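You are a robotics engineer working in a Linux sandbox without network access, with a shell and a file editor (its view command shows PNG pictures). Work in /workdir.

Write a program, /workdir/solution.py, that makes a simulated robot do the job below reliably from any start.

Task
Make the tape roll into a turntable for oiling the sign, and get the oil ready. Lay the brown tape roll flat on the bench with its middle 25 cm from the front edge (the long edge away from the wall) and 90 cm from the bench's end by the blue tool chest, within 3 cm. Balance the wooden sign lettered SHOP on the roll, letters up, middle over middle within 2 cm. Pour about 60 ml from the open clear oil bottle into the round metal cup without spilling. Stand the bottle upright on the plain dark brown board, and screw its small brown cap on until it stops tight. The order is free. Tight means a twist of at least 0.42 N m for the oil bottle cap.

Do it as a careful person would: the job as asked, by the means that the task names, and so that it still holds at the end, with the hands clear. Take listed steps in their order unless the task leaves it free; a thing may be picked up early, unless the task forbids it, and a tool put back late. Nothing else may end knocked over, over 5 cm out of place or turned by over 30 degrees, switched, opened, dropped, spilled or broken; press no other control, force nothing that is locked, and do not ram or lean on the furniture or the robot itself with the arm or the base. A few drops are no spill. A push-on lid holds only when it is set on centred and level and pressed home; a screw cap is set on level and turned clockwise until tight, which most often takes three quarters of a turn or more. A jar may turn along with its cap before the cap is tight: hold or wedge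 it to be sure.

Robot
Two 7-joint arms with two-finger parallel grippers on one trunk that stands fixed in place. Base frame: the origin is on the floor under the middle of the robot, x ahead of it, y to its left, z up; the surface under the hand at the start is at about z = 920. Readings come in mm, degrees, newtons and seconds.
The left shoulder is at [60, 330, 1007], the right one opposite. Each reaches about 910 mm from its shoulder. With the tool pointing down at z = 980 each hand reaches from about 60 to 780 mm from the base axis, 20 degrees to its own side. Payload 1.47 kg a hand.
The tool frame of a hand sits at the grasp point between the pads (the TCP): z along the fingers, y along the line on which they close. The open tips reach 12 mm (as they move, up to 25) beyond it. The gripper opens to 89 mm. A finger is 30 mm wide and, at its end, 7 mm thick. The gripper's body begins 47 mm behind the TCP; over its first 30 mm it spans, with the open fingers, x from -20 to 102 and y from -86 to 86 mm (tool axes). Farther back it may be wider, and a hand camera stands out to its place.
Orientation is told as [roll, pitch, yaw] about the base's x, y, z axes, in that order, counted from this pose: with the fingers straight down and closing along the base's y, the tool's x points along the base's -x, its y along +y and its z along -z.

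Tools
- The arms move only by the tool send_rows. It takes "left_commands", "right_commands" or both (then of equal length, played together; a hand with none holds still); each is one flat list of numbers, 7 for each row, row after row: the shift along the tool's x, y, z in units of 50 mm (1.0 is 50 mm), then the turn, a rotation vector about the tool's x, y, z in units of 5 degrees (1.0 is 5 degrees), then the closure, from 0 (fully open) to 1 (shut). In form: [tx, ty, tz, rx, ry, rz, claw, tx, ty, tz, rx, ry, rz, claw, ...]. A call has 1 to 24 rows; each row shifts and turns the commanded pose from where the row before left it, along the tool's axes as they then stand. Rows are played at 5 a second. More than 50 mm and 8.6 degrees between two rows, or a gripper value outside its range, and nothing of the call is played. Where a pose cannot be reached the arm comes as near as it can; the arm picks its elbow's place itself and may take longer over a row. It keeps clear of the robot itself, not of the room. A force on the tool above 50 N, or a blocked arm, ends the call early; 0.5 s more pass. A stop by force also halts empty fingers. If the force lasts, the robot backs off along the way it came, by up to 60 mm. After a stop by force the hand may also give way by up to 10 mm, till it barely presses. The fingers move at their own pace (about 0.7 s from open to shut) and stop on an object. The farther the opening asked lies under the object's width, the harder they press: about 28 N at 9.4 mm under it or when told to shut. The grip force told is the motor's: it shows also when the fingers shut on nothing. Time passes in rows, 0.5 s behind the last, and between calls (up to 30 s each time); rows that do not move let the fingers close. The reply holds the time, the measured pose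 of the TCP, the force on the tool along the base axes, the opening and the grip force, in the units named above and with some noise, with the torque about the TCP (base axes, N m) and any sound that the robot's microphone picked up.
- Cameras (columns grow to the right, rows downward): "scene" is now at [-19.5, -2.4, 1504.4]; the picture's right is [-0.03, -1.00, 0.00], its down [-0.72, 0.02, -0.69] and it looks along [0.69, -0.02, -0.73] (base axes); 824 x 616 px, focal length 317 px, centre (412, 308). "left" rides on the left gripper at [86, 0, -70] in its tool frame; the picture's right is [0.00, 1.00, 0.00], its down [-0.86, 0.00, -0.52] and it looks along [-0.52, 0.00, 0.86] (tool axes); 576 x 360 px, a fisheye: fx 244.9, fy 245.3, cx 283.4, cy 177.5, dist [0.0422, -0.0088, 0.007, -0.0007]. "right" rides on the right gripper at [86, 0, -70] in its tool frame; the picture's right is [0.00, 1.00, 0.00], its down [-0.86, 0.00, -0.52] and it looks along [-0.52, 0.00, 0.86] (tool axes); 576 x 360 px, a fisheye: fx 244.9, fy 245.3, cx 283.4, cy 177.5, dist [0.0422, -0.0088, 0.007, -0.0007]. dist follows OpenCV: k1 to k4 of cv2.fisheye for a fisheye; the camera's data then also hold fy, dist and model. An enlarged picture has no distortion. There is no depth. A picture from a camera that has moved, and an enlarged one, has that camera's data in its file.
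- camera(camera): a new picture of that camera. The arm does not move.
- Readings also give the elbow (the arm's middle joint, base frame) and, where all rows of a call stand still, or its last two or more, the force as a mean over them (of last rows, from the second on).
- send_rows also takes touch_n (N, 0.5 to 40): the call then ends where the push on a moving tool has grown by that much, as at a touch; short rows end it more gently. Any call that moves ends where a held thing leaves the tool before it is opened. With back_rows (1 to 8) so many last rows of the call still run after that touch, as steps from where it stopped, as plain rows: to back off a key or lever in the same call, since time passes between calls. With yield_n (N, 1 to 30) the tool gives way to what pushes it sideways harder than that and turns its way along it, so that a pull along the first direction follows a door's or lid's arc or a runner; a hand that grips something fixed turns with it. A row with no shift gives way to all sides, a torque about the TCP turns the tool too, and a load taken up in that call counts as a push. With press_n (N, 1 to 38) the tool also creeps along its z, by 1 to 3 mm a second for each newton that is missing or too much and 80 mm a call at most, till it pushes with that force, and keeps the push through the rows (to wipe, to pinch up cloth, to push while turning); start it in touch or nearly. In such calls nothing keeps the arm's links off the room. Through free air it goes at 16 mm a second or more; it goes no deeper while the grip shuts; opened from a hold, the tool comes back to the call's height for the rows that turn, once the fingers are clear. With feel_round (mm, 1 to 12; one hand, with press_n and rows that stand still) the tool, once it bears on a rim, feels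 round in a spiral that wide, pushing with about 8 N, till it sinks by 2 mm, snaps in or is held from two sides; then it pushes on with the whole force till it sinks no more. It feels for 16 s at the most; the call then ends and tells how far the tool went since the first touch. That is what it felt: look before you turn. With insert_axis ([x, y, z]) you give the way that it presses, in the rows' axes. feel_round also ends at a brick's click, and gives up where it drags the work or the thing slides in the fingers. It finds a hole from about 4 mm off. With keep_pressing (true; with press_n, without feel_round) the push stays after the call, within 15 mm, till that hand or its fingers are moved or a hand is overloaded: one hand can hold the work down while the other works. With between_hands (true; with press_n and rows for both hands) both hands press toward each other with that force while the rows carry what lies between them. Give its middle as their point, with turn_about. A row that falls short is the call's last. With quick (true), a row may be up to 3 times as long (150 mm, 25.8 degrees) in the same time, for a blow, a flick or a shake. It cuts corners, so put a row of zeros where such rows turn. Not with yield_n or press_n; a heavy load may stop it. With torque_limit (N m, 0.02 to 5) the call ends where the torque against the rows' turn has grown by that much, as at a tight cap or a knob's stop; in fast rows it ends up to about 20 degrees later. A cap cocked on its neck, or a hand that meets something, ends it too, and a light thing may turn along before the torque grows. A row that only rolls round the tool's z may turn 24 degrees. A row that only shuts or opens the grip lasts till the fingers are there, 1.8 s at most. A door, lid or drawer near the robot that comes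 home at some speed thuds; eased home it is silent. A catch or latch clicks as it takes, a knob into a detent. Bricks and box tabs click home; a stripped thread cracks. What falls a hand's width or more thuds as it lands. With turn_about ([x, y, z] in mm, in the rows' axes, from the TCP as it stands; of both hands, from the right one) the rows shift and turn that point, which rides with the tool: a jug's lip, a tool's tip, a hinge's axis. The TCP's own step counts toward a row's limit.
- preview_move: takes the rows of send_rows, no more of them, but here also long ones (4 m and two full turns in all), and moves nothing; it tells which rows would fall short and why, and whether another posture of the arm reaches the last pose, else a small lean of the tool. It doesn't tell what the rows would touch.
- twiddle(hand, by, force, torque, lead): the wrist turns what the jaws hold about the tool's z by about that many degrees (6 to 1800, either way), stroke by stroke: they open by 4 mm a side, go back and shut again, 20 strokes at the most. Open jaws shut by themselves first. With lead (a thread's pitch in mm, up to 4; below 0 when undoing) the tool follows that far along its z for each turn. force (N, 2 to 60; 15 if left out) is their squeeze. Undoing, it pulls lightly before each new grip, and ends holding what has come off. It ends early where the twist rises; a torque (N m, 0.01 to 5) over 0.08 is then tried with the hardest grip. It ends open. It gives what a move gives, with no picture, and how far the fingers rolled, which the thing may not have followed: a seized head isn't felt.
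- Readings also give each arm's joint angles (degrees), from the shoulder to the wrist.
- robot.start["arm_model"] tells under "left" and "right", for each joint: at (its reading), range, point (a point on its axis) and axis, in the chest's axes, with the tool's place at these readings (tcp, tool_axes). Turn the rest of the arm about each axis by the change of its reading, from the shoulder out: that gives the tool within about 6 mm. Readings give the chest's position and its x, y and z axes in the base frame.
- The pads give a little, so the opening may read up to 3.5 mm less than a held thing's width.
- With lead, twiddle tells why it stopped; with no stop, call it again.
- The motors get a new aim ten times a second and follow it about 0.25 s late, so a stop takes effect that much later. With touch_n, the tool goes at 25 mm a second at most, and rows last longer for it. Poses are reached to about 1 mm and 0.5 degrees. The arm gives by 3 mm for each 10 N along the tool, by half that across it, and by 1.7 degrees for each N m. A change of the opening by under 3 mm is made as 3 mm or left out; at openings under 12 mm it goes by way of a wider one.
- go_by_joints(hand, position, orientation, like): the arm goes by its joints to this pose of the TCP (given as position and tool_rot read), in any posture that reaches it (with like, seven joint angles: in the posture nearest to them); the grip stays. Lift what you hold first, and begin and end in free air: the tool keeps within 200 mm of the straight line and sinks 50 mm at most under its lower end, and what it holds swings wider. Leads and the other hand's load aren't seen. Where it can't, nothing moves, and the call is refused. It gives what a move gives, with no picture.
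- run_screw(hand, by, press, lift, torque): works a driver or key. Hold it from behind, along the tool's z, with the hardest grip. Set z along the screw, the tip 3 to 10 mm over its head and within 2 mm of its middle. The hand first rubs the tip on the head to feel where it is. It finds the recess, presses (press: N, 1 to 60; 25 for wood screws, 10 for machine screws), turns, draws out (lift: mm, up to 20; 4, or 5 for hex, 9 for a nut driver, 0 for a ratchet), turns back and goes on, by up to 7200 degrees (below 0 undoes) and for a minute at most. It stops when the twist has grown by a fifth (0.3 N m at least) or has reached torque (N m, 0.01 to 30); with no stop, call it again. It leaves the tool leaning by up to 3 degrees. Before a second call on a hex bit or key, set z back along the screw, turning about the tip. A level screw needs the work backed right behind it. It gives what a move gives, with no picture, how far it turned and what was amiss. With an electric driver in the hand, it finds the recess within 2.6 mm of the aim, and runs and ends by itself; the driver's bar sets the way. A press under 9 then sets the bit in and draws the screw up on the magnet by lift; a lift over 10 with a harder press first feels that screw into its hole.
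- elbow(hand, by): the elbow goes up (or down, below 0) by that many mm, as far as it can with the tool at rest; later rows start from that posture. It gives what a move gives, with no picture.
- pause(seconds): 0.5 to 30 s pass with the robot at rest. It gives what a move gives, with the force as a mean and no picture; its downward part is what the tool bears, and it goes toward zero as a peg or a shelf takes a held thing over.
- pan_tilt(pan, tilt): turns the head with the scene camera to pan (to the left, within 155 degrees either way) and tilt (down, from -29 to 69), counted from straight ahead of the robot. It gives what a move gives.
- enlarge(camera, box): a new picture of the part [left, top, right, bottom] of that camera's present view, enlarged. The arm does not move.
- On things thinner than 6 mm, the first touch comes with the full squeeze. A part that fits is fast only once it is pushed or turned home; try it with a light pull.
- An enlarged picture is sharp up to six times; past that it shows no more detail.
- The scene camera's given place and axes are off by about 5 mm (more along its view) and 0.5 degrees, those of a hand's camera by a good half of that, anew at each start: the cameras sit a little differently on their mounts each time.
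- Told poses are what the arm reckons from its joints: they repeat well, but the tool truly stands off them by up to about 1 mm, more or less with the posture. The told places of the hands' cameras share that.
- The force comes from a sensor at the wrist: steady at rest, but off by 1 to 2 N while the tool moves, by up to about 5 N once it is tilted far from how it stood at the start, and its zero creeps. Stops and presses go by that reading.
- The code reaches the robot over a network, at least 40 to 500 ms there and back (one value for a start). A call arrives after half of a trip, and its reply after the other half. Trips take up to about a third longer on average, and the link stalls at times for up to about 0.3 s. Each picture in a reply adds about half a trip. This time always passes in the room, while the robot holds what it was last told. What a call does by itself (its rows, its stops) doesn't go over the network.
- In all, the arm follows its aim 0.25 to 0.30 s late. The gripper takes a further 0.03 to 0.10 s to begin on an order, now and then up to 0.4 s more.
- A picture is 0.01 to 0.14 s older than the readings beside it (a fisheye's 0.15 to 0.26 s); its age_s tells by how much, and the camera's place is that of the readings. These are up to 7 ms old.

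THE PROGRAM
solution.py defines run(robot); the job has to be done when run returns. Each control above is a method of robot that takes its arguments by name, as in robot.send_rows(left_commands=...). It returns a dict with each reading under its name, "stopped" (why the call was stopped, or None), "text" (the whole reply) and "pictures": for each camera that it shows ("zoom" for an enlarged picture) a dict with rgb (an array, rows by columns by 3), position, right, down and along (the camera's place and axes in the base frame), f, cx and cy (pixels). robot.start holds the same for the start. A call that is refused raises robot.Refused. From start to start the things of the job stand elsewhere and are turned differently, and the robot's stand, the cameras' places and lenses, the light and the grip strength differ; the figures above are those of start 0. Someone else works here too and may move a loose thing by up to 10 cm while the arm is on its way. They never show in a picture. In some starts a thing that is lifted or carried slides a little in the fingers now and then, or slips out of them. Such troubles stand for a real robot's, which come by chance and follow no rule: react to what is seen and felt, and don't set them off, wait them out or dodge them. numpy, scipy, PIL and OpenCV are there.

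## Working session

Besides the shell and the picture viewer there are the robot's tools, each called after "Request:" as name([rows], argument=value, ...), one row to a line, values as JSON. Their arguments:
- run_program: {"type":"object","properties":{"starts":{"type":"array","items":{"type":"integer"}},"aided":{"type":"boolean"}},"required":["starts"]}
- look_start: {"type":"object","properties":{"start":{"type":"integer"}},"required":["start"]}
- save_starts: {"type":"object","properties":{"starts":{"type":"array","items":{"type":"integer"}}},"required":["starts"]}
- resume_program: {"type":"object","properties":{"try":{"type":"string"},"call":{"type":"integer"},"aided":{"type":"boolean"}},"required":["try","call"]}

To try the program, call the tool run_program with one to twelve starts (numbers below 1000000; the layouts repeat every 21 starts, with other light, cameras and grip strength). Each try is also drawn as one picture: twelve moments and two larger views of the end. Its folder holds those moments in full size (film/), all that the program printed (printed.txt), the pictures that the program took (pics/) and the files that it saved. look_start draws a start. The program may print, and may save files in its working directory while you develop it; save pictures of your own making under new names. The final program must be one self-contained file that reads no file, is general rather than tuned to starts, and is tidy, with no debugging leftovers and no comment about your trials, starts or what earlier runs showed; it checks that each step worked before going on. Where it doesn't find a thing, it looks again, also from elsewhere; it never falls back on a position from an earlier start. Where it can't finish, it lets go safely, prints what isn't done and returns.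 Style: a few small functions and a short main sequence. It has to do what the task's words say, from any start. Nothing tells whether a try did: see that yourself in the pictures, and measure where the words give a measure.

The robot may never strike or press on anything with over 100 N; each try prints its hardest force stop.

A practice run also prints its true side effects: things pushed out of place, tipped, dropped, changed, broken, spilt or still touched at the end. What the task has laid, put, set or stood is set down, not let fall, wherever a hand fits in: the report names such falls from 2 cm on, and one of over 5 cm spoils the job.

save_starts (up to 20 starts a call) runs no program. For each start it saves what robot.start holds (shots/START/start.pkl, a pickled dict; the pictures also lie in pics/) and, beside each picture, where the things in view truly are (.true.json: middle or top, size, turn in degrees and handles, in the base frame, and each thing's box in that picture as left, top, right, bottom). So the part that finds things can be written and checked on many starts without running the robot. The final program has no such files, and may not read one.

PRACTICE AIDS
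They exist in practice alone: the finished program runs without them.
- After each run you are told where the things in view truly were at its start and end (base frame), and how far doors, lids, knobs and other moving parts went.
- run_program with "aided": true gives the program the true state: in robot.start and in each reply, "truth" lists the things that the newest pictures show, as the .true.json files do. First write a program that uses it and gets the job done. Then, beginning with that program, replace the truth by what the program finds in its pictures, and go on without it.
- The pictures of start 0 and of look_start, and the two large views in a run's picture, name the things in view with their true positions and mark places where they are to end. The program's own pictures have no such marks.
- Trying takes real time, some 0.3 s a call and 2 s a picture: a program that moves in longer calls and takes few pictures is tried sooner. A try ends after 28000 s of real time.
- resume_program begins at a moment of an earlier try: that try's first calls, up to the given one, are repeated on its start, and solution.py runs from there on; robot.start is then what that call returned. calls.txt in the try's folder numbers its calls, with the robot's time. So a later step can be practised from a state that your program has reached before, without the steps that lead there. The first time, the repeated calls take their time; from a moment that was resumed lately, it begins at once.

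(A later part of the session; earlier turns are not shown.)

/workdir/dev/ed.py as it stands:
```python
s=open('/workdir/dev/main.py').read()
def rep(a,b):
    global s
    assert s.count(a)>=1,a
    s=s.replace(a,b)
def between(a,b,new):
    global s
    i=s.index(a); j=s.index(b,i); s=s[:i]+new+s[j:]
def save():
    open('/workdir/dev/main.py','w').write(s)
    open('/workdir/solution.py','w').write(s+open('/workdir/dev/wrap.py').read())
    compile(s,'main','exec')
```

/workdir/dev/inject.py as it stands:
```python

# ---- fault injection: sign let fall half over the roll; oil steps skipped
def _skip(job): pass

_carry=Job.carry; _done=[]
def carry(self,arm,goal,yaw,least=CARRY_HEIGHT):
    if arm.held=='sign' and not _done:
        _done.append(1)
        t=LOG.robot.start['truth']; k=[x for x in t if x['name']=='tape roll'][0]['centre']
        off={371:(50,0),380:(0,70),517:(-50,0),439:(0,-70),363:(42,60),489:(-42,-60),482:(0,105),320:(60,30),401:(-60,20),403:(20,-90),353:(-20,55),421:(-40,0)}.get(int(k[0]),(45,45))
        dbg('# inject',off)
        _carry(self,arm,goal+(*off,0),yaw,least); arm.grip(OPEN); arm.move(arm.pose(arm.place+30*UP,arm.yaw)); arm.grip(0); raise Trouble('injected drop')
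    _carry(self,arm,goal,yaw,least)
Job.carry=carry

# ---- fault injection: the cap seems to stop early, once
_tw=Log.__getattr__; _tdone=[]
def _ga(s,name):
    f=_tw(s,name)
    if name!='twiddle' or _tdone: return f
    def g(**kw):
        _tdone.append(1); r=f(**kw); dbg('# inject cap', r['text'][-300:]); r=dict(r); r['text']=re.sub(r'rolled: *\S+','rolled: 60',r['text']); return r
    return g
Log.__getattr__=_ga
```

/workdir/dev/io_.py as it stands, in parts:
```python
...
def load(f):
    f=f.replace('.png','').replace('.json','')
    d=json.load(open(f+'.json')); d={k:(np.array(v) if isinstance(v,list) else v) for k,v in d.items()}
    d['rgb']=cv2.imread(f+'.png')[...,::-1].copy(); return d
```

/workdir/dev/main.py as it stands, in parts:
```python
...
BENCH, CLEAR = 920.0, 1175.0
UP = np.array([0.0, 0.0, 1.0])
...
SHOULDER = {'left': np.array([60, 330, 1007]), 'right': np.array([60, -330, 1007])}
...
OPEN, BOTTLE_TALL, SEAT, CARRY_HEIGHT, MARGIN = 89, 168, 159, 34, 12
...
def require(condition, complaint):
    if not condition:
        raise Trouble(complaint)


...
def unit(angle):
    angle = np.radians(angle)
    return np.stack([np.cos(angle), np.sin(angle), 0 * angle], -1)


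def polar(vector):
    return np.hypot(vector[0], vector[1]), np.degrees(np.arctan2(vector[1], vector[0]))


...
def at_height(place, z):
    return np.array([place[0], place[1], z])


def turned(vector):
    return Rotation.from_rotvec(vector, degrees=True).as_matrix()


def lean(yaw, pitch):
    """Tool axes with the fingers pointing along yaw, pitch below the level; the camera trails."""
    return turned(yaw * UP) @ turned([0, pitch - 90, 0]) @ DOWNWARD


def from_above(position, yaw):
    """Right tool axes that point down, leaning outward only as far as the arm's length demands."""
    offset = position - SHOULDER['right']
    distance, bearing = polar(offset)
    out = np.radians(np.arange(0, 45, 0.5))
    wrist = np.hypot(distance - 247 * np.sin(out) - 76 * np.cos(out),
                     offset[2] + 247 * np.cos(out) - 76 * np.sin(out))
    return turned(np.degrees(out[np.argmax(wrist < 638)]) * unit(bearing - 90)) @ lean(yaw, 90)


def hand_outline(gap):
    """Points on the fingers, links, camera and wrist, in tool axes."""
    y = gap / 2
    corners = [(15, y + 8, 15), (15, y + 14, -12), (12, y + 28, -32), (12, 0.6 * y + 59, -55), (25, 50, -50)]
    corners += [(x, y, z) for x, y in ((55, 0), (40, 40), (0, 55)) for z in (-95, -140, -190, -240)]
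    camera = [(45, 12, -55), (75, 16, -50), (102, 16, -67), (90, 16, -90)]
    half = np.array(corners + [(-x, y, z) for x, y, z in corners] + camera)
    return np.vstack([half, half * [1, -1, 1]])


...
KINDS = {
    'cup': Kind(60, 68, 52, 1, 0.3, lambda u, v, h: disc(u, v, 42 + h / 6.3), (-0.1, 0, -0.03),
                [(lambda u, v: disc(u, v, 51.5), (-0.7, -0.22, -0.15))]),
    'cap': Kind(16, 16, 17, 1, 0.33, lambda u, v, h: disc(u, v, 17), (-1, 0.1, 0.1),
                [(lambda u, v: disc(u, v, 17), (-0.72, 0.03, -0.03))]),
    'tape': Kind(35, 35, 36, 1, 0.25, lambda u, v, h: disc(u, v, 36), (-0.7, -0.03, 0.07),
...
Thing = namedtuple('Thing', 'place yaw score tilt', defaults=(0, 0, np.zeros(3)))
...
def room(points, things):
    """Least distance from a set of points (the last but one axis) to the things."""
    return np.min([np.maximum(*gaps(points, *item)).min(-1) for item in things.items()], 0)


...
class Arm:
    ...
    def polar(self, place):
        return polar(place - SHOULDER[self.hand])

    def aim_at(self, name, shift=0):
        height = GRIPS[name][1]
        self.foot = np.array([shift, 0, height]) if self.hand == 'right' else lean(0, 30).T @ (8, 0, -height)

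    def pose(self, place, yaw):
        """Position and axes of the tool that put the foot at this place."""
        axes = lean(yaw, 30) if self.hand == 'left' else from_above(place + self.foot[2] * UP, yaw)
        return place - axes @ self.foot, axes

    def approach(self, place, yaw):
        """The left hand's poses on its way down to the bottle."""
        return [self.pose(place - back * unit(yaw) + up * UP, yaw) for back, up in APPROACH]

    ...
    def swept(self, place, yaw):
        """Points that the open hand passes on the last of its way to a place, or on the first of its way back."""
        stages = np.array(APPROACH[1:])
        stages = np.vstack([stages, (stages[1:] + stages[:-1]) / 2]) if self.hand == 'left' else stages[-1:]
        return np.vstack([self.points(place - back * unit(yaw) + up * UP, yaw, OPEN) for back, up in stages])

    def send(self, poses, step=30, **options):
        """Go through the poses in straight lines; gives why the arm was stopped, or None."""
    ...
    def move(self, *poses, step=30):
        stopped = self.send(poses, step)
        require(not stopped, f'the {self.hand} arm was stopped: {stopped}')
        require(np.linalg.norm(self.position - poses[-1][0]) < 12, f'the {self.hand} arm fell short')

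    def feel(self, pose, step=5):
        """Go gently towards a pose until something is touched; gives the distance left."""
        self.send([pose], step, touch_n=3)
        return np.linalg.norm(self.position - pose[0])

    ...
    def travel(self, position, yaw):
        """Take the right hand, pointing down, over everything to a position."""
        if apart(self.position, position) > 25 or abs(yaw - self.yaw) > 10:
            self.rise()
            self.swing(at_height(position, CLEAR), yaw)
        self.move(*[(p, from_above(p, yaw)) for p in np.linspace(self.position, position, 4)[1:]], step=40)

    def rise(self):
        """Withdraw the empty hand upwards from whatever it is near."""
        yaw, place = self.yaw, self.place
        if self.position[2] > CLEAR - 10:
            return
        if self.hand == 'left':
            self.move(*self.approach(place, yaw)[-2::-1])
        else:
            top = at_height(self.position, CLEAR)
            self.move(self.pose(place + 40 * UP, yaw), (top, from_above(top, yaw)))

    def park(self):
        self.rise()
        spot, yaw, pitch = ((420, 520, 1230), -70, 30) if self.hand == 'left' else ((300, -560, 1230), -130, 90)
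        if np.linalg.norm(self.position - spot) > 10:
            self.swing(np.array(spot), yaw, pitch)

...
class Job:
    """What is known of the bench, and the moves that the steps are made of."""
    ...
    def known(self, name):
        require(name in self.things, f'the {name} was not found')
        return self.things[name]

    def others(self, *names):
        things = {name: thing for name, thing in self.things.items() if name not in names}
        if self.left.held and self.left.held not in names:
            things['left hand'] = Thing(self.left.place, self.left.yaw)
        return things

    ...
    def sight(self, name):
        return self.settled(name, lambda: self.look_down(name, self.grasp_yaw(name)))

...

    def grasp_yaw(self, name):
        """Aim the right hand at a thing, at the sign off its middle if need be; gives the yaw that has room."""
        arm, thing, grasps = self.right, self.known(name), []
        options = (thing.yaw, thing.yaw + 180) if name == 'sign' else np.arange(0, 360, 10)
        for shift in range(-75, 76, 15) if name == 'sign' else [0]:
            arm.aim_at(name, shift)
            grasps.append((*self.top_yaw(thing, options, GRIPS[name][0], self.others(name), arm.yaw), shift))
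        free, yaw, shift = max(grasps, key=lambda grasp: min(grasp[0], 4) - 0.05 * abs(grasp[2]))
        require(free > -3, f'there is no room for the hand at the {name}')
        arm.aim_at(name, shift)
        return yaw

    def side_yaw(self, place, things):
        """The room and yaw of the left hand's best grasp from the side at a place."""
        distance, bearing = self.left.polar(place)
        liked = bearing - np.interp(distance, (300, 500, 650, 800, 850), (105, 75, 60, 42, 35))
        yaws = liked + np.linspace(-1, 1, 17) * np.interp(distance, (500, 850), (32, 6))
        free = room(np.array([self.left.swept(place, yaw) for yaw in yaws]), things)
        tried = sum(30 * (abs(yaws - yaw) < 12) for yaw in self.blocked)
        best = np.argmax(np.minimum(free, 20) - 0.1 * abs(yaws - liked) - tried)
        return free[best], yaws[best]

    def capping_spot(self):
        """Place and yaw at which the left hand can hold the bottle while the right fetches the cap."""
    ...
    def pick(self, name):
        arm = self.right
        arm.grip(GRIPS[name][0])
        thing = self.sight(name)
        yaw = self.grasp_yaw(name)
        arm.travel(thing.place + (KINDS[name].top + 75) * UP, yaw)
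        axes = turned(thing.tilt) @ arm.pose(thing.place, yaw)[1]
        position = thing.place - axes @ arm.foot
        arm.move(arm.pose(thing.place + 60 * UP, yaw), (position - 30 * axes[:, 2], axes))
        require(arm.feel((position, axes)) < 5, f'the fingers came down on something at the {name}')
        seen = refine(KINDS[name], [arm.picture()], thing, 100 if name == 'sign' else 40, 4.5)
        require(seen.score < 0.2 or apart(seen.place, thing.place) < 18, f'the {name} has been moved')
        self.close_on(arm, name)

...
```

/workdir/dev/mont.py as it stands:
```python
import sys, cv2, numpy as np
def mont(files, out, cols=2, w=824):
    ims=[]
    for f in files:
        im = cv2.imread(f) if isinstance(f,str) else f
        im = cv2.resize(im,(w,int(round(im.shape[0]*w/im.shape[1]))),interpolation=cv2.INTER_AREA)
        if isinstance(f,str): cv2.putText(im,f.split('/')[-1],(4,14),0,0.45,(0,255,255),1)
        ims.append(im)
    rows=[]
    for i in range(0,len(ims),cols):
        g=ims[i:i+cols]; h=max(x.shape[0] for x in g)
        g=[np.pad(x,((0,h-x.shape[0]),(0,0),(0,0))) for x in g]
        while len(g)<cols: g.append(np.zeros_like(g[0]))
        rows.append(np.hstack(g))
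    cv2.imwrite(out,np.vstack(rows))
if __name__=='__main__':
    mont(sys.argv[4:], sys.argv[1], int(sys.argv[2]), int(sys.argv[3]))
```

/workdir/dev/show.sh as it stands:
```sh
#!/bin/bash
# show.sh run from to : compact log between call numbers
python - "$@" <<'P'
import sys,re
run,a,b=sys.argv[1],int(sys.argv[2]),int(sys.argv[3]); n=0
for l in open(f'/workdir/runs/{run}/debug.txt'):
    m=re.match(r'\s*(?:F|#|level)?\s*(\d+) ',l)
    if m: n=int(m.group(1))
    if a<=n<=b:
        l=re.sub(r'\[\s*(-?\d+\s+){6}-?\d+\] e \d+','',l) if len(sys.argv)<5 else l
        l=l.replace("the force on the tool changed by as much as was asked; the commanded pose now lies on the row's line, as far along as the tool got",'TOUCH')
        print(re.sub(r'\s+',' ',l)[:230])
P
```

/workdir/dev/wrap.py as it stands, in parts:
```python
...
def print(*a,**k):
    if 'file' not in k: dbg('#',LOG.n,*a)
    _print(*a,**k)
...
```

```bash
cd /workdir/dev; grep -n "^#" ../runs/019_start8/debug.txt | head -12; ./show.sh 019_start8 118 140 j | grep -v " T \| F " | cut -c1-200; ./show.sh 019_start8 172 200 j | grep -v " T \| F " | cut -c1-330
```

```text
6:# 8 measure_bench done 
28:# 25 find_things done 
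155:# 118 pour_oil done 62 ml
230:# 175 put_cap_on done 
234:# inject cap [33.1, 12.9, 5.8, 78.7, -1.5, 88.6, 1.3]
244:# 178 tighten_cap: the cap stopped too early, and has been turned back
252:# 185 freeing the left hand: the left arm fell short
268:# 201 tighten_cap: it found no way there; nothing moved
279:# 211 tighten_cap: it found no way there; nothing moved
289:# 220 tighten_cap: it found no way there; nothing moved
299:# 229 tighten_cap: it found no way there; nothing moved
309:# 238 tighten_cap: it found no way there; nothing moved
 118 send l 169.6 [484.3 396.3 1087.9] [-0.1 -60.2 -69.0] [-0.5 0.3 -1.4] 61.2 [-28 -6 -9 119 56 91 62] e 1304 
# 118 pour_oil done 62 ml 
 124 send l 176.2 [484.2 396.9 1078.9] [0.0 -60.1 -68.6] [-0.6 0.3 -1.4] 61.2 [-28 -6 -9 120 56 90 62] e 1304 
 126 send l 178.8 [485.0 345.1 1078.5] [0.1 -60.0 -77.6] [-0.5 0.2 -1.3] 61.2 [-25 -5 -6 119 55 92 60] e 1302 
 128 send l 181.4 [486.6 295.1 1077.9] [0.0 -59.9 -84.7] [-0.6 0.4 -1.5] 61.2 [-21 -4 -3 118 55 93 60] e 1302 
 130 send l 183.9 [487.3 244.8 1055.0] [0.1 -59.8 -93.4] [-0.4 0.6 -1.6] 61.2 [-17 0 1 117 54 92 57] e 1300 
 132 send l 186.5 [488.8 193.5 1032.7] [0.0 -60.0 -101.2] [-0.6 -0.4 -1.3] 61.2 [-13 4 5 115 54 90 55] e 1294 
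 134 send l 189.1 [489.4 142.3 1032.0] [0.1 -60.3 -109.3] [-0.2 0.2 -1.7] 61.2 [-10 9 8 110 53 91 55] e 1289 
 136 send l 191.6 [490.5 91.9 1032.2] [-0.3 -59.8 -116.9] [-0.7 0.1 -1.6] 61.2 [ -5 14 11 103 51 92 57] e 1278 
 138 send l 194.2 [491.7 40.4 1032.3] [0.4 -60.4 -125.5] [-0.2 -0.1 -1.4] 61.2 [-1 22 14 93 49 94 59] e 1260 
 140 send l 196.4 [491.8 6.3 1031.7] [-0.4 -59.8 -130.3] [-0.4 0.4 -1.3] 61.2 [ 0 28 19 85 45 95 62] e 1243 
 172 send r 251.5 [483.3 -1.9 1129.5] [0.0 0.0 -52.4] [0.7 0.3 -0.8] 33.6 [ 32 14 7 72 -2 93 -89] e 1278 
 173 send r 254.4 [483.1 -2.1 1114.2] [-0.1 0.0 -51.9] [0.6 0.1 0.0] 33.6 [ 32 13 7 76 -2 91 -89] e 1280 ["stopped in row 10 (right hand): TOUCH"] 
 174 send r 259.9 [484.0 -3.3 1104.6] [0.0 0.3 -51.8] [0.6 0.3 -0.4] 33.6 [ 31 13 7 79 -1 89 -90] e 1281 ['the right tool went since the first touch: [0.5, -1.5, -9.3]', 'stopped in row 1 (right hand): it sank and bears again, or 
 175 send r 261.4 [483.9 -3.3 1104.6] [0.0 0.2 -51.9] [0.6 -0.1 -0.9] 54.4 [ 31 13 7 79 -1 89 -90] e 1281 
# 175 put_cap_on done 
 176 send r 262.5 [483.9 -3.3 1104.6] [0.0 0.2 -51.8] [0.5 -0.1 -0.7] 54.4 [ 31 13 7 79 -1 89 -90] e 1281 
 177 twid r 288.8 [483.7 -0.9 1102.3] [0.3 -0.1 -142.5] [0.4 0.2 -0.7] 50.4 [33 13 6 79 -2 89 1] e 1281 ['fingers rolled: 252.0', 'strokes: 4', 'stopped: the twist at the wrist rose to the torque asked for'] 
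# inject cap [33.1, 12.9, 5.8, 78.7, -1.5, 88.6, 1.3] 
right_elbow: [154.0, -262.1, 1281.2] 
chest position: [-0.0, 0.0, 1007.0] 
chest axes: [[1.0, 0.0, 0.0], [0.0, 1.0, 0.0], [0.0, 0.0, 1.0]] 
head pan, tilt: [-0.1, 48.1] 
fingers rolled: 252.0 
strokes: 4 
stopped: the twist at the wrist rose to the torque asked for 
 178 twid r 321.3 [482.3 -3.6 1105.7] [-0.5 0.5 -122.3] [0.6 0.4 -0.9] 50.4 [ 29 12 10 79 -2 88 -19] e 1282 ['fingers rolled: -200.0', 'strokes: 4'] 
# 178 tighten_cap: the cap stopped too early, and has been turned back 
 179 send r 322.9 [482.2 -3.4 1174.3] [0.0 0.0 -122.4] [0.6 0.1 -0.6] 54.8 [ 30 18 11 59 -4 103 -18] e 1269 
 180 send r 324.4 [482.3 -3.4 1174.1] [-0.1 0.0 -122.4] [0.4 0.2 -0.7] 88.4 [ 30 18 11 59 -4 103 -18] e 1268 
 181 go_b r 327.8 [300.1 -559.8 1230.1] [0.0 -0.1 -129.8] [0.3 0.1 -0.5] 88.8 [-42 -19 -1 92 0 107 -94] e 1301 
 183 send l 331.0 [491.0 5.4 997.4] [-0.4 -59.7 -129.9] [0.0 0.0 0.0] 59.2 [ 1 29 19 89 45 91 59] e 1239 ["stopped in row 2 (left hand): TOUCH"] 
 184 send l 332.3 [490.9 5.4 997.4] [-0.3 -59.7 -129.9] [-0.4 0.2 -0.3] 88.8 [ 1 29 19 89 45 91 59] e 1239 
 185 send l 335.3 [546.8 73.3 1197.0] [0.5 -60.0 -130.6] [-0.1 -0.2 -0.3] 88.8 [ 0 51 22 24 46 124 90] e 1154 ['left hand out of reach, approached as far as the arm can: row 10 (row 10: the arm is stretched; short by 16.0 mm and 0
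# 185 freeing the left hand: the left arm fell short 
 193 go_b r 348.1 [400.5 -120.7 1230.1] [-0.1 0.0 -89.9] [0.4 -0.1 -0.7] 88.8 [ 33 -7 -1 80 0 107 -58] e 1304 
 195 go_b r 352.0 [480.0 -250.6 1229.9] [-0.1 -0.2 160.1] [0.3 0.3 -0.2] 88.8 [ 19 -1 -8 74 0 107 31] e 1301 
 197 go_b r 354.7 [399.5 49.8 1229.8] [-0.3 0.5 -179.9] [0.1 -0.2 -0.7] 88.4 [ 47 21 2 45 -1 114 48] e 1262 
 199 go_b r 359.4 [299.9 -560.9 1230.1] [0.1 0.3 -130.2] [0.3 -0.1 -0.6] 88.8 [-42 -19 -1 92 0 107 -93] e 1301 
```

```bash
cd /workdir/dev; cp main.py main_019.py; python - <<'E'
from ed import *
between("def from_above(","def hand_outline",'''def spare_reach(hand, position, fingers):
    """How much farther an arm could stretch with its tool at a position and its fingers along a direction."""
    offset = position - SHOULDER[hand]
    return 650 - np.hypot(fingers @ offset - 247, np.linalg.norm(np.cross(fingers, offset), axis=-1) - 76)


def from_above(position, yaw):
    """Right tool axes that point down, leaning outward only as far as the arm's length demands."""
    bearing = polar(position - SHOULDER['right'])[1]
    leans = turned(np.outer(np.arange(0, 45, 0.5), unit(bearing - 90)))
    return leans[np.argmax(spare_reach('right', position, -leans @ UP) > MARGIN)] @ lean(yaw, 90)


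''')
between("        if self.hand == 'left':\n            self.move(*self.approach","    def park(self)",'''        if self.hand == 'left':
            self.send(self.approach(place, yaw)[-2::-1])
        else:
            top = at_height(self.position, CLEAR)
            self.send([self.pose(place + 40 * UP, yaw), (top, from_above(top, yaw))])
        require(self.position[2] > CLEAR - 10, f'the {self.hand} hand did not come clear')

''')
rep('''        free = room(np.array([self.left.swept(place, yaw) for yaw in yaws]), things)
''','''        starts = [self.left.approach(place, yaw)[0] for yaw in yaws]
        free = np.minimum(room(np.array([self.left.swept(place, yaw) for yaw in yaws]), things),
                          [3 * spare_reach('left', position, axes[:, 2]) for position, axes in starts])
''')
rep('''    def grasp_yaw(self, name):''','''    def grasp_pose(self, name):
        """The pose by which a thing is taken: a leaning sign counts as level where the wrist can't lean with it."""
        thing = self.known(name)
        if spare_reach('right', thing.place + 60 * UP, -turned(thing.tilt) @ UP) > 0:
            return thing
        return Thing(thing.place - 37.5 * abs(np.radians(thing.tilt @ unit(thing.yaw))) * UP, thing.yaw)

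    def grasp_yaw(self, name):''')
rep("arm, thing, grasps = self.right, self.known(name), []","arm, thing, grasps = self.right, self.grasp_pose(name), []")
between("        thing = self.sight(name)\n        yaw = self.grasp_yaw","        require(arm.feel((position, axes))",'''        thing = self.sight(name)
        aim, yaw = self.grasp_pose(name), self.grasp_yaw(name)
        arm.travel(thing.place + (KINDS[name].top + 75) * UP, yaw)
        axes = turned(aim.tilt) @ arm.pose(aim.place, yaw)[1]
        position = aim.place - axes @ arm.foot
        arm.move(arm.pose(thing.place + 60 * UP, yaw), (position - 30 * axes[:, 2], axes))
''')
save()
E
cat > /tmp/t.py <<'E'
import sys,json; sys.path.insert(0,'/workdir/dev')
import main, main_019 as old, numpy as np, pickle, time
for p in ([500,-200,950],[751,-344,1013],[751,-344,1175],[690,-500,1175],[400,60,1175]):
    print(np.abs(main.from_above(np.array(p,float),-100)-old.from_above(np.array(p,float),-100)).max().round(4),end=' ')
print()
N={'tape':'tape roll','sign':'engraved shop sign','bottle':'finishing oil bottle','cup':'oil cup','board':'walnut blank','cap':'oil bottle cap'}
class R: start={}
import re,glob
for L in range(19):
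    T={}
    for f in glob.glob(f'/workdir/shots/{L}/pics/*.true.json'):
        for t in json.load(open(f))['things']: T[t['name']]=t
    if any(n not in T for n in N.values()): print(L,'incomplete'); continue
    out=[]
    for m in (old,main):
        j=m.Job(R); j.front=T['bench wing top']['top'][0]-485
        j.things={k:m.Thing(m.at_height(T[v]['centre'],920),T[v]['yaw']) for k,v in N.items()}
        j.left.aim_at('bottle'); s=''
        for pl,th in ((j.things['bottle'].place,j.others('bottle')),(j.things['board'].place+18*m.UP,j.others('bottle','board','cap'))):
            fr,y=j.side_yaw(pl,th); a=j.left.approach(pl,y)[0]
            s+=f' {fr:4.0f} {y:4.0f} r{main.spare_reach("left",a[0],a[1][:,2]):4.0f} |'
        t0=time.time(); pl,y=j.capping_spot(); a=j.left.approach(pl,y)[0]
        s+=f' {pl[0]:.0f},{pl[1]:4.0f} {y:4.0f} r{main.spare_reach("left",a[0],a[1][:,2]):4.0f} {time.time()-t0:.1f}s'
        out.append(s)
    print(L,'\n  '.join(out) if out[0][:-5]!=out[1][:-5] else out[0]+' same')
E
python /tmp/t.py
```

```text
0.0 0.0 0.0 0.0 0.0 
0    11  -80 r  42 |   94  -81 r  58 | 440,  40 -116 r  99 0.3s same
1    30 -120 r  89 |  100  -90 r  74 | 470,  60 -110 r 100 0.4s same
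2    42 -139 r  96 |   57  -97 r  81 | 430,  80 -121 r  80 0.3s same
3    67 -113 r 100 |   56  -80 r  62 | 440,  40 -116 r  99 0.2s same
4    22 -152 r  66 |   93  -94 r  66 | 440,   0 -116 r 100 0.4s same
5    19 -115 r 180 |   88  -92 r  61 | 440,   0 -116 r 100 0.5s same
6    40 -116 r  99 |   93  -89 r  71 | 450,  20 -114 r 101 0.4s same
7    40 -117 r  96 |  127  -93 r  79 | 440,  60 -115 r  98 0.5s same
8    61  -85 r  61 |   23 -108 r  86 | 490,   0 -130 r -10 0.3s
     61  -85 r  61 |   23 -108 r  86 | 490,   0 -126 r   7 0.5s
9    22  -85 r 100 |  103  -74 r  51 | 440,  40 -116 r  99 0.3s same
10    44 -122 r 100 |   88  -86 r  59 | 430,   0 -117 r 100 0.4s same
11    21 -127 r  82 |  136  -78 r  63 | 470,  60 -110 r 100 0.4s same
12    28 -132 r  95 |   30  -83 r  48 | 430,  40  -90 r 226 0.3s same
13    66  -97 r  78 |  160  -72 r  34 | 440,  40 -116 r  99 0.3s
     66  -97 r  78 |  103  -72 r  34 | 440,  40 -116 r  99 0.4s
14    23 -125 r  96 |   52  -80 r  54 | 440,  40  -92 r 209 0.3s same
15    46 -108 r  96 |   92  -80 r  60 | 430,   0 -117 r 100 0.4s same
16    13  -73 r 224 |  124  -86 r  80 | 460,  60  -96 r 174 0.3s same
17     5 -103 r  87 |   69  -91 r  81 | 450,  20  -94 r 194 0.4s same
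18    33 -125 r  95 |  140  -91 r  60 | 430,   0 -117 r 100 0.4s same
```

```bash
cd /workdir/dev; sed -i "s/dbg('# inject cap', r\['text'\]\[-300:\]); //; s/421:(-40,0)}/421:(-40,0),506:(45,0),457:(48,-20),451:(44,10),375:(30,-70)}/" inject.py; cat main.py wrap.py inject.py > ../solution.py
```

```text
(no output)
```

Request:
run_program(starts=[0,8,13,15,16,17,18], aided=true)

```text
start 0: the program ran to its end; ended at 796 s after 435 calls; force stops 0; side effects: shop sign tipped; picture: runs/020_start0/film.png
truly, at the start (base frame, mm): tape roll middle [371.0, -196.0, 937.0], turned 95.0 degrees; bench wing top top [820.0, 130.0, 920.0], turned -90.0 degrees; engraved shop sign middle [751.0, -344.0, 929.0], turned -90.0 degrees; finishing oil bottle middle [692.0, -133.0, 1004.0], turned 15.0 degrees; oil cup middle [482.0, 329.0, 950.0], turned 3.0 degrees; walnut blank middle [675.0, 54.0, 929.0], turned 4.0 degrees; oil bottle cap middle [450.0, -60.0, 928.0], turned -90.0 degrees; sanding block middle [685.0, 255.0, 935.0], turned -18.0 degrees
truly, at the end (base frame, mm): tape roll middle [587.0, -142.0, 937.0], turned 94.0 degrees; bench wing top top [820.0, 130.0, 920.0], turned -90.0 degrees; engraved shop sign middle [519.0, -18.0, 957.0], turned -97.0 degrees; finishing oil bottle middle [672.0, 53.0, 1022.0], turned 23.0 degrees; oil cup middle [482.0, 329.0, 950.0], turned 3.0 degrees; walnut blank middle [675.0, 54.0, 929.0], turned 4.0 degrees; rubber stamp middle [650.0, 475.0, 959.0], turned -78.0 degrees; job card middle [660.0, 620.0, 920.0], turned -97.0 degrees; sponge middle [675.0, 365.0, 936.0]
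measure_bench done 
find_things done 
pour_oil done 60 ml
put_cap_on done 
tighten_cap: the cap stopped too early, and has been turned back
tighten_cap done 
stand_on_board done 
lay_tape done 
balance_sign: injected drop
balance_sign: the fingers did not close on the sign
balance_sign: the sign was not seen
balance_sign: the sign was not seen
balance_sign: the sign was not seen
balance_sign: the sign was not seen
Not done: balance sign

start 8: the program ran to its end; ended at 600 s after 319 calls; force stops 0; side effects: none; picture: runs/020_start8/film.png
truly, at the start (base frame, mm): tape roll middle [320.0, -171.0, 937.0], turned 179.0 degrees; bench wing top top [770.0, 130.0, 920.0], turned -90.0 degrees; engraved shop sign middle [532.0, -314.0, 929.0], turned -90.0 degrees; finishing oil bottle middle [658.0, -54.0, 1004.0], turned 65.0 degrees; oil cup middle [486.0, 392.0, 950.0], turned 30.0 degrees; walnut blank middle [460.0, 158.0, 929.0], turned 129.0 degrees; oil bottle cap middle [400.0, -60.0, 928.0], turned -90.0 degrees; sanding block middle [635.0, 255.0, 935.0], turned -18.0 degrees
truly, at the end (base frame, mm): tape roll middle [531.0, -139.0, 937.0], turned 178.0 degrees; bench wing top top [770.0, 130.0, 920.0], turned -90.0 degrees; engraved shop sign middle [528.0, -140.0, 964.0], turned -90.0 degrees; finishing oil bottle middle [460.0, 163.0, 1022.0], turned 28.0 degrees; oil cup middle [486.0, 392.0, 950.0], turned 30.0 degrees; walnut blank middle [460.0, 158.0, 929.0], turned 129.0 degrees; rubber stamp middle [600.0, 475.0, 959.0], turned -78.0 degrees; job card middle [610.0, 620.0, 920.0], turned -97.0 degrees; oil bottle cap middle [460.0, 163.0, 1102.0], turned -40.0 degrees; sponge middle [625.0, 365.0,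 936.0]; bench brush middle [735.0, 390.0, 959.0], turned -88.0 degrees
measure_bench done 
find_things done 
pour_oil done 59 ml
put_cap_on done 
tighten_cap: the cap stopped too early, and has been turned back
tighten_cap done 
stand_on_board done 
lay_tape done 
balance_sign: injected drop
balance_sign done 
The job is done.

start 13: the program ran to its end; ended at 859 s after 433 calls; force stops 0; side effects: shop sign tipped; picture: runs/020_start13/film.png
truly, at the start (base frame, mm): tape roll middle [506.0, -307.0, 937.0], turned 95.0 degrees; bench wing top top [820.0, 130.0, 920.0], turned -90.0 degrees; engraved shop sign middle [692.0, -372.0, 929.0], turned -90.0 degrees; finishing oil bottle middle [573.0, -19.0, 1004.0], turned -164.0 degrees; oil cup middle [480.0, 390.0, 950.0], turned -129.0 degrees; walnut blank middle [753.0, -25.0, 929.0], turned 88.0 degrees; oil bottle cap middle [450.0, -60.0, 928.0], turned -90.0 degrees
truly, at the end (base frame, mm): tape roll middle [583.0, -143.0, 937.0], turned 95.0 degrees; bench wing top top [820.0, 130.0, 920.0], turned -90.0 degrees; engraved shop sign middle [648.0, -138.0, 957.0], turned -81.0 degrees; finishing oil bottle middle [756.0, -28.0, 1022.0], turned -146.0 degrees; oil cup middle [480.0, 390.0, 950.0], turned -129.0 degrees; walnut blank middle [753.0, -25.0, 929.0], turned 88.0 degrees; rubber stamp middle [650.0, 475.0, 959.0], turned -78.0 degrees; job card middle [660.0, 620.0, 920.0], turned -97.0 degrees; sponge middle [675.0, 365.0, 936.0]
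measure_bench done 
find_things done 
pour_oil done 59 ml
put_cap_on done 
tighten_cap: the cap stopped too early, and has been turned back
tighten_cap done 
stand_on_board done 
lay_tape done 
balance_sign: injected drop
balance_sign: the fingers did not close on the sign
balance_sign: the sign was not seen
balance_sign: the sign was not seen
balance_sign: the sign was not seen
balance_sign: the sign was not seen
Not done: balance sign

start 15: the program ran to its end; ended at 532 s after 320 calls; force stops 0; side effects: none; picture: runs/020_start15/film.png
truly, at the start (base frame, mm): tape roll middle [457.0, -306.0, 937.0], turned 176.0 degrees; bench wing top top [770.0, 80.0, 920.0], turned -90.0 degrees; engraved shop sign middle [673.0, -298.0, 929.0], turned -90.0 degrees; finishing oil bottle middle [490.0, 27.0, 1004.0], turned -153.0 degrees; oil cup middle [492.0, 358.0, 950.0], turned -66.0 degrees; walnut blank middle [677.0, 84.0, 929.0], turned 1.0 degrees; oil bottle cap middle [400.0, -110.0, 928.0], turned -90.0 degrees; sanding block middle [635.0, 205.0, 935.0], turned -18.0 degrees; sponge middle [625.0, 315.0, 936.0]
truly, at the end (base frame, mm): tape roll middle [534.0, -192.0, 937.0], turned 175.0 degrees; bench wing top top [770.0, 80.0, 920.0], turned -90.0 degrees; engraved shop sign middle [537.0, -190.0, 964.0], turned -90.0 degrees; finishing oil bottle middle [682.0, 82.0, 1022.0], turned -124.0 degrees; oil cup middle [492.0, 358.0, 950.0], turned -66.0 degrees; walnut blank middle [677.0, 84.0, 929.0], turned 1.0 degrees; rubber stamp middle [600.0, 425.0, 959.0], turned -78.0 degrees; job card middle [610.0, 570.0, 920.0], turned -97.0 degrees; sponge middle [625.0, 315.0, 936.0]
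measure_bench done 
find_things done 
pour_oil done 59 ml
put_cap_on done 
tighten_cap: the cap stopped too early, and has been turned back
tighten_cap done 
stand_on_board done 
lay_tape done 
balance_sign: injected drop
balance_sign done 
The job is done.

start 16: the program ran to its end; ended at 624 s after 297 calls; force stops 0; side effects: none; picture: runs/020_start16/film.png
truly, at the start (base frame, mm): tape roll middle [370.0, -124.0, 937.0], turned -93.0 degrees; bench wing top top [720.0, 180.0, 920.0], turned -90.0 degrees; engraved shop sign middle [637.0, -71.0, 929.0], turned -90.0 degrees; finishing oil bottle middle [527.0, 44.0, 1004.0], turned -167.0 degrees; oil cup middle [324.0, 76.0, 950.0], turned 94.0 degrees; walnut blank middle [597.0, 164.0, 929.0], turned -171.0 degrees; oil bottle cap middle [350.0, -10.0, 928.0], turned -90.0 degrees
truly, at the end (base frame, mm): tape roll middle [482.0, -91.0, 937.0], turned -93.0 degrees; bench wing top top [720.0, 180.0, 920.0], turned -90.0 degrees; engraved shop sign middle [481.0, -90.0, 964.0], turned -80.0 degrees; finishing oil bottle middle [599.0, 162.0, 1022.0], turned 170.0 degrees; oil cup middle [324.0, 76.0, 950.0], turned 94.0 degrees; walnut blank middle [597.0, 164.0, 929.0], turned -171.0 degrees; rubber stamp middle [550.0, 525.0, 959.0], turned -78.0 degrees; sponge middle [575.0, 415.0, 936.0]; job card middle [560.0, 670.0, 920.0], turned -97.0 degrees; bench brush middle [685.0, 440.0, 959.0], turned -88.0 degrees; sanding block middle [585.0, 305.0, 935.0], turned -18.0 degrees; oil bottle cap middle [599.0, 162.0, 1102.0], turned -138.0 degrees; ink pad middle [735.0, 665.0, 928.0], turned -90.0 degrees
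measure_bench done 
find_things done 
pour_oil done 58 ml
put_cap_on done 
tighten_cap: the cap stopped too early, and has been turned back
tighten_cap done 
stand_on_board done 
lay_tape done 
balance_sign: injected drop
balance_sign done 
The job is done.

start 17: the program ran to its end; ended at 532 s after 327 calls; force stops 0; side effects: none; picture: runs/020_start17/film.png
truly, at the start (base frame, mm): tape roll middle [451.0, -207.0, 937.0], turned -88.0 degrees; bench wing top top [770.0, 130.0, 920.0], turned -90.0 degrees; engraved shop sign middle [624.0, -183.0, 929.0], turned -90.0 degrees; finishing oil bottle middle [528.0, -7.0, 1004.0], turned -102.0 degrees; oil cup middle [428.0, 327.0, 950.0], turned 144.0 degrees; walnut blank middle [576.0, 125.0, 929.0], turned -174.0 degrees; oil bottle cap middle [400.0, -60.0, 928.0], turned -90.0 degrees; sanding block middle [635.0, 255.0, 935.0], turned -18.0 degrees
truly, at the end (base frame, mm): tape roll middle [531.0, -144.0, 937.0], turned -128.0 degrees; bench wing top top [770.0, 130.0, 920.0], turned -90.0 degrees; engraved shop sign middle [536.0, -144.0, 964.0], turned -90.0 degrees; finishing oil bottle middle [579.0, 126.0, 1022.0], turned -75.0 degrees; oil cup middle [428.0, 327.0, 950.0], turned 144.0 degrees; walnut blank middle [576.0, 125.0, 929.0], turned -174.0 degrees; rubber stamp middle [600.0, 475.0, 959.0], turned -78.0 degrees; job card middle [610.0, 620.0, 920.0], turned -97.0 degrees; sponge middle [625.0, 365.0, 936.0]; bench brush middle [735.0, 390.0, 959.0], turned -88.0 degrees; oil bottle cap middle [579.0, 126.0, 1102.0], turned -107.0 degrees
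measure_bench done 
find_things done 
pour_oil done 58 ml
put_cap_on done 
tighten_cap: the cap stopped too early, and has been turned back
tighten_cap done 
stand_on_board done 
lay_tape done 
balance_sign: injected drop
balance_sign done 
The job is done.

start 18: the program ran to its end; ended at 800 s after 408 calls; force stops 0; side effects: none; picture: runs/020_start18/film.png
truly, at the start (base frame, mm): tape roll middle [375.0, -434.0, 937.0], turned -179.0 degrees; bench wing top top [770.0, 80.0, 920.0], turned -90.0 degrees; engraved shop sign middle [564.0, -390.0, 929.0], turned -90.0 degrees; finishing oil bottle middle [383.0, 116.0, 1004.0], turned 7.0 degrees; oil cup middle [419.0, 342.0, 950.0], turned 101.0 degrees; walnut blank middle [617.0, -21.0, 929.0], turned -138.0 degrees; oil bottle cap middle [400.0, -110.0, 928.0], turned -90.0 degrees; sanding block middle [635.0, 205.0, 935.0], turned -18.0 degrees; sponge middle [625.0, 315.0, 936.0]
truly, at the end (base frame, mm): tape roll middle [535.0, -192.0, 937.0], turned -175.0 degrees; bench wing top top [770.0, 80.0, 920.0], turned -90.0 degrees; engraved shop sign middle [559.0, -259.0, 955.0], turned -77.0 degrees; finishing oil bottle middle [612.0, -18.0, 1022.0], turned 42.0 degrees; oil cup middle [419.0, 342.0, 950.0], turned 101.0 degrees; walnut blank middle [617.0, -21.0, 929.0], turned -138.0 degrees; rubber stamp middle [600.0, 425.0, 959.0], turned -78.0 degrees; job card middle [610.0, 570.0, 920.0], turned -97.0 degrees; sponge middle [625.0, 315.0, 936.0]
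measure_bench done 
find_things done 
pour_oil done 60 ml
put_cap_on done 
tighten_cap: the cap stopped too early, and has been turned back
tighten_cap done 
stand_on_board done 
lay_tape done 
balance_sign: injected drop
balance_sign: the sign was not seen
balance_sign: the sign was not seen
balance_sign: the sign was not seen
balance_sign: the sign was not seen
balance_sign: the sign was not seen
Not done: balance sign
```

```bash
cd /workdir/dev; for r in 0 13 18; do echo == $r; grep -A75 "injected drop" ../runs/020_start$r/debug.txt | grep "T engr\|F.*sign\|^#\|TOUCH\|stopped\|refine" | cut -c1-130 | head -16; done; python mont.py /tmp/m.png 3 520 ../runs/020_start18/film/$(ls ../runs/020_start18/film | tail -3 | head -1) $(ls ../runs/020_start18/pics/*zoom.png | tail -1) $(ls ../runs/020_start18/pics/*right.png | tail -1) 
```

```text
== 0
# 296 balance_sign: injected drop
  F 306 sign head NONE [ 635.6 -139.1  920. ] 1.6s
  F 308 sign head NONE [540. -50. 920.] 3.3s
  F 310 sign hand NONE [540. -50. 920.] 3.4s
  F 312 sign hand [ 645.8 -137.7  949. ] 262.5 0.33 [ 4.4 33.7 -0. ] err [-7.2  0.3] 9.0s
  F 317 sign hand [ 650.9 -139.2  938.1] 262.5 0.38 [ 3.1 23.8 -0. ] err [-2.1 -1.2] 6.7s
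  F 321 sign hand [ 649.1 -135.3  938.2] 263.0 0.33 [ 1.9 23.9 -0. ] err [-3.9  2.7] 6.6s
  F 327 refine [-0.3 -0.6  0.1] 0.27
      T engraved shop sign [653.0, -137.0, 958.0] -97.0 90
    328 send r 563.9 [658.1 -93.3 948.5] [-0.4 0.1 82.7] [-0.6 0.5 -1.4] 18.1 [ 25  36  -5  70   3  74 118] e 1213 ['stopped in ro
# 328 balance_sign: the fingers did not close on the sign
      T engraved shop sign [535.0, -34.0, 1001.0] -97.0 90
      T engraved shop sign [518.0, -19.0, 1000.0] -97.0 90
      T engraved shop sign [519.0, -18.0, 958.0] -97.0 90
    332 send r 575.2 [524.0 25.7 948.5] [-0.1 0.1 82.6] [-0.6 0.7 0.0] 18.1 [ 39  23  -2  90   0  67 134] e 1256 ["stopped in row 
  F 342 sign head NONE [518.2 -19.  920. ] 1.5s
== 13
# 299 balance_sign: injected drop
  F 309 sign head NONE [ 631.9 -142.6  920. ] 1.5s
  F 311 sign head NONE [540. -50. 920.] 3.2s
  F 313 sign hand NONE [540. -50. 920.] 3.2s
  F 315 sign hand [ 641.5 -144.6  953.7] 282.0 0.27 [-2.7 33.9 -0. ] err [-9.5 -6.6] 8.9s
  F 320 sign hand [ 648.  -138.9  938.2] 279.0 0.38 [-3.8 23.7 -0. ] err [-3.  -0.9] 6.8s
  F 322 sign hand [ 647.7 -138.5  938.3] 278.5 0.40 [-2.5 23.9 -0. ] err [-3.3 -0.5] 6.6s
  F 326 refine [-2.3 -1.1  1.1] 0.16
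      T engraved shop sign [646.0, -137.0, 954.0] -82.0 50
# 327 balance_sign: the fingers did not close on the sign
      T engraved shop sign [648.0, -138.0, 958.0] -81.0 90
    329 send r 597.9 [656.9 -196.3 971.4] [0.2 0.3 98.6] [0.7 -0.1 0.8] 18.0 [14 29 -2 78  1 74 94] e 1239 ['stopped in row 3 (rig
    330 send r 599.0 [657.0 -196.2 971.5] [0.3 0.3 98.6] [0.8 0.4 0.2] 18.0 [14 29 -2 77  1 74 94] e 1239 ["stopped in row 2 (righ
  F 340 sign head NONE [ 647.9 -137.   920. ] 1.5s
  F 342 sign head NONE [540. -50. 920.] 3.2s
  F 344 sign hand NONE [540. -50. 920.] 3.2s
== 18
# 281 balance_sign: injected drop
  F 291 sign head NONE [ 562.2 -255.6  920. ] 9.6s
  F 293 sign head NONE [540. -50. 920.] 11.1s
  F 295 sign hand [ 550.4 -248.   956. ] 284.0 0.29 [15.8  2.5  0. ] err [-8.6 11. ] 9.5s
  F 304 sign hand NONE [ 550.4 -248.   956. ] 6.4s
  F 306 sign hand NONE [ 550.4 -248.   956. ] 6.3s
# 306 balance_sign: the sign was not seen
  F 315 sign head NONE [ 550.4 -248.   956. ] 8.7s
  F 317 sign head NONE [540. -50. 920.] 10.8s
  F 319 sign hand [ 549.9 -247.3  956.3] 284.0 0.29 [15.8  2.5  0. ] err [-9.1 11.7] 9.4s
  F 328 sign hand NONE [ 549.9 -247.3  956.3] 6.1s
  F 330 sign hand NONE [ 549.9 -247.3  956.3] 6.0s
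# 330 balance_sign: the sign was not seen
  F 339 sign head NONE [ 549.9 -247.3  956.3] 8.8s
  F 341 sign head NONE [540. -50. 920.] 11.1s
  F 343 sign hand [ 550.  -248.3  955.4] 283.0 0.30 [15.7  2.9  0. ] err [-9.  10.7] 9.5s
```

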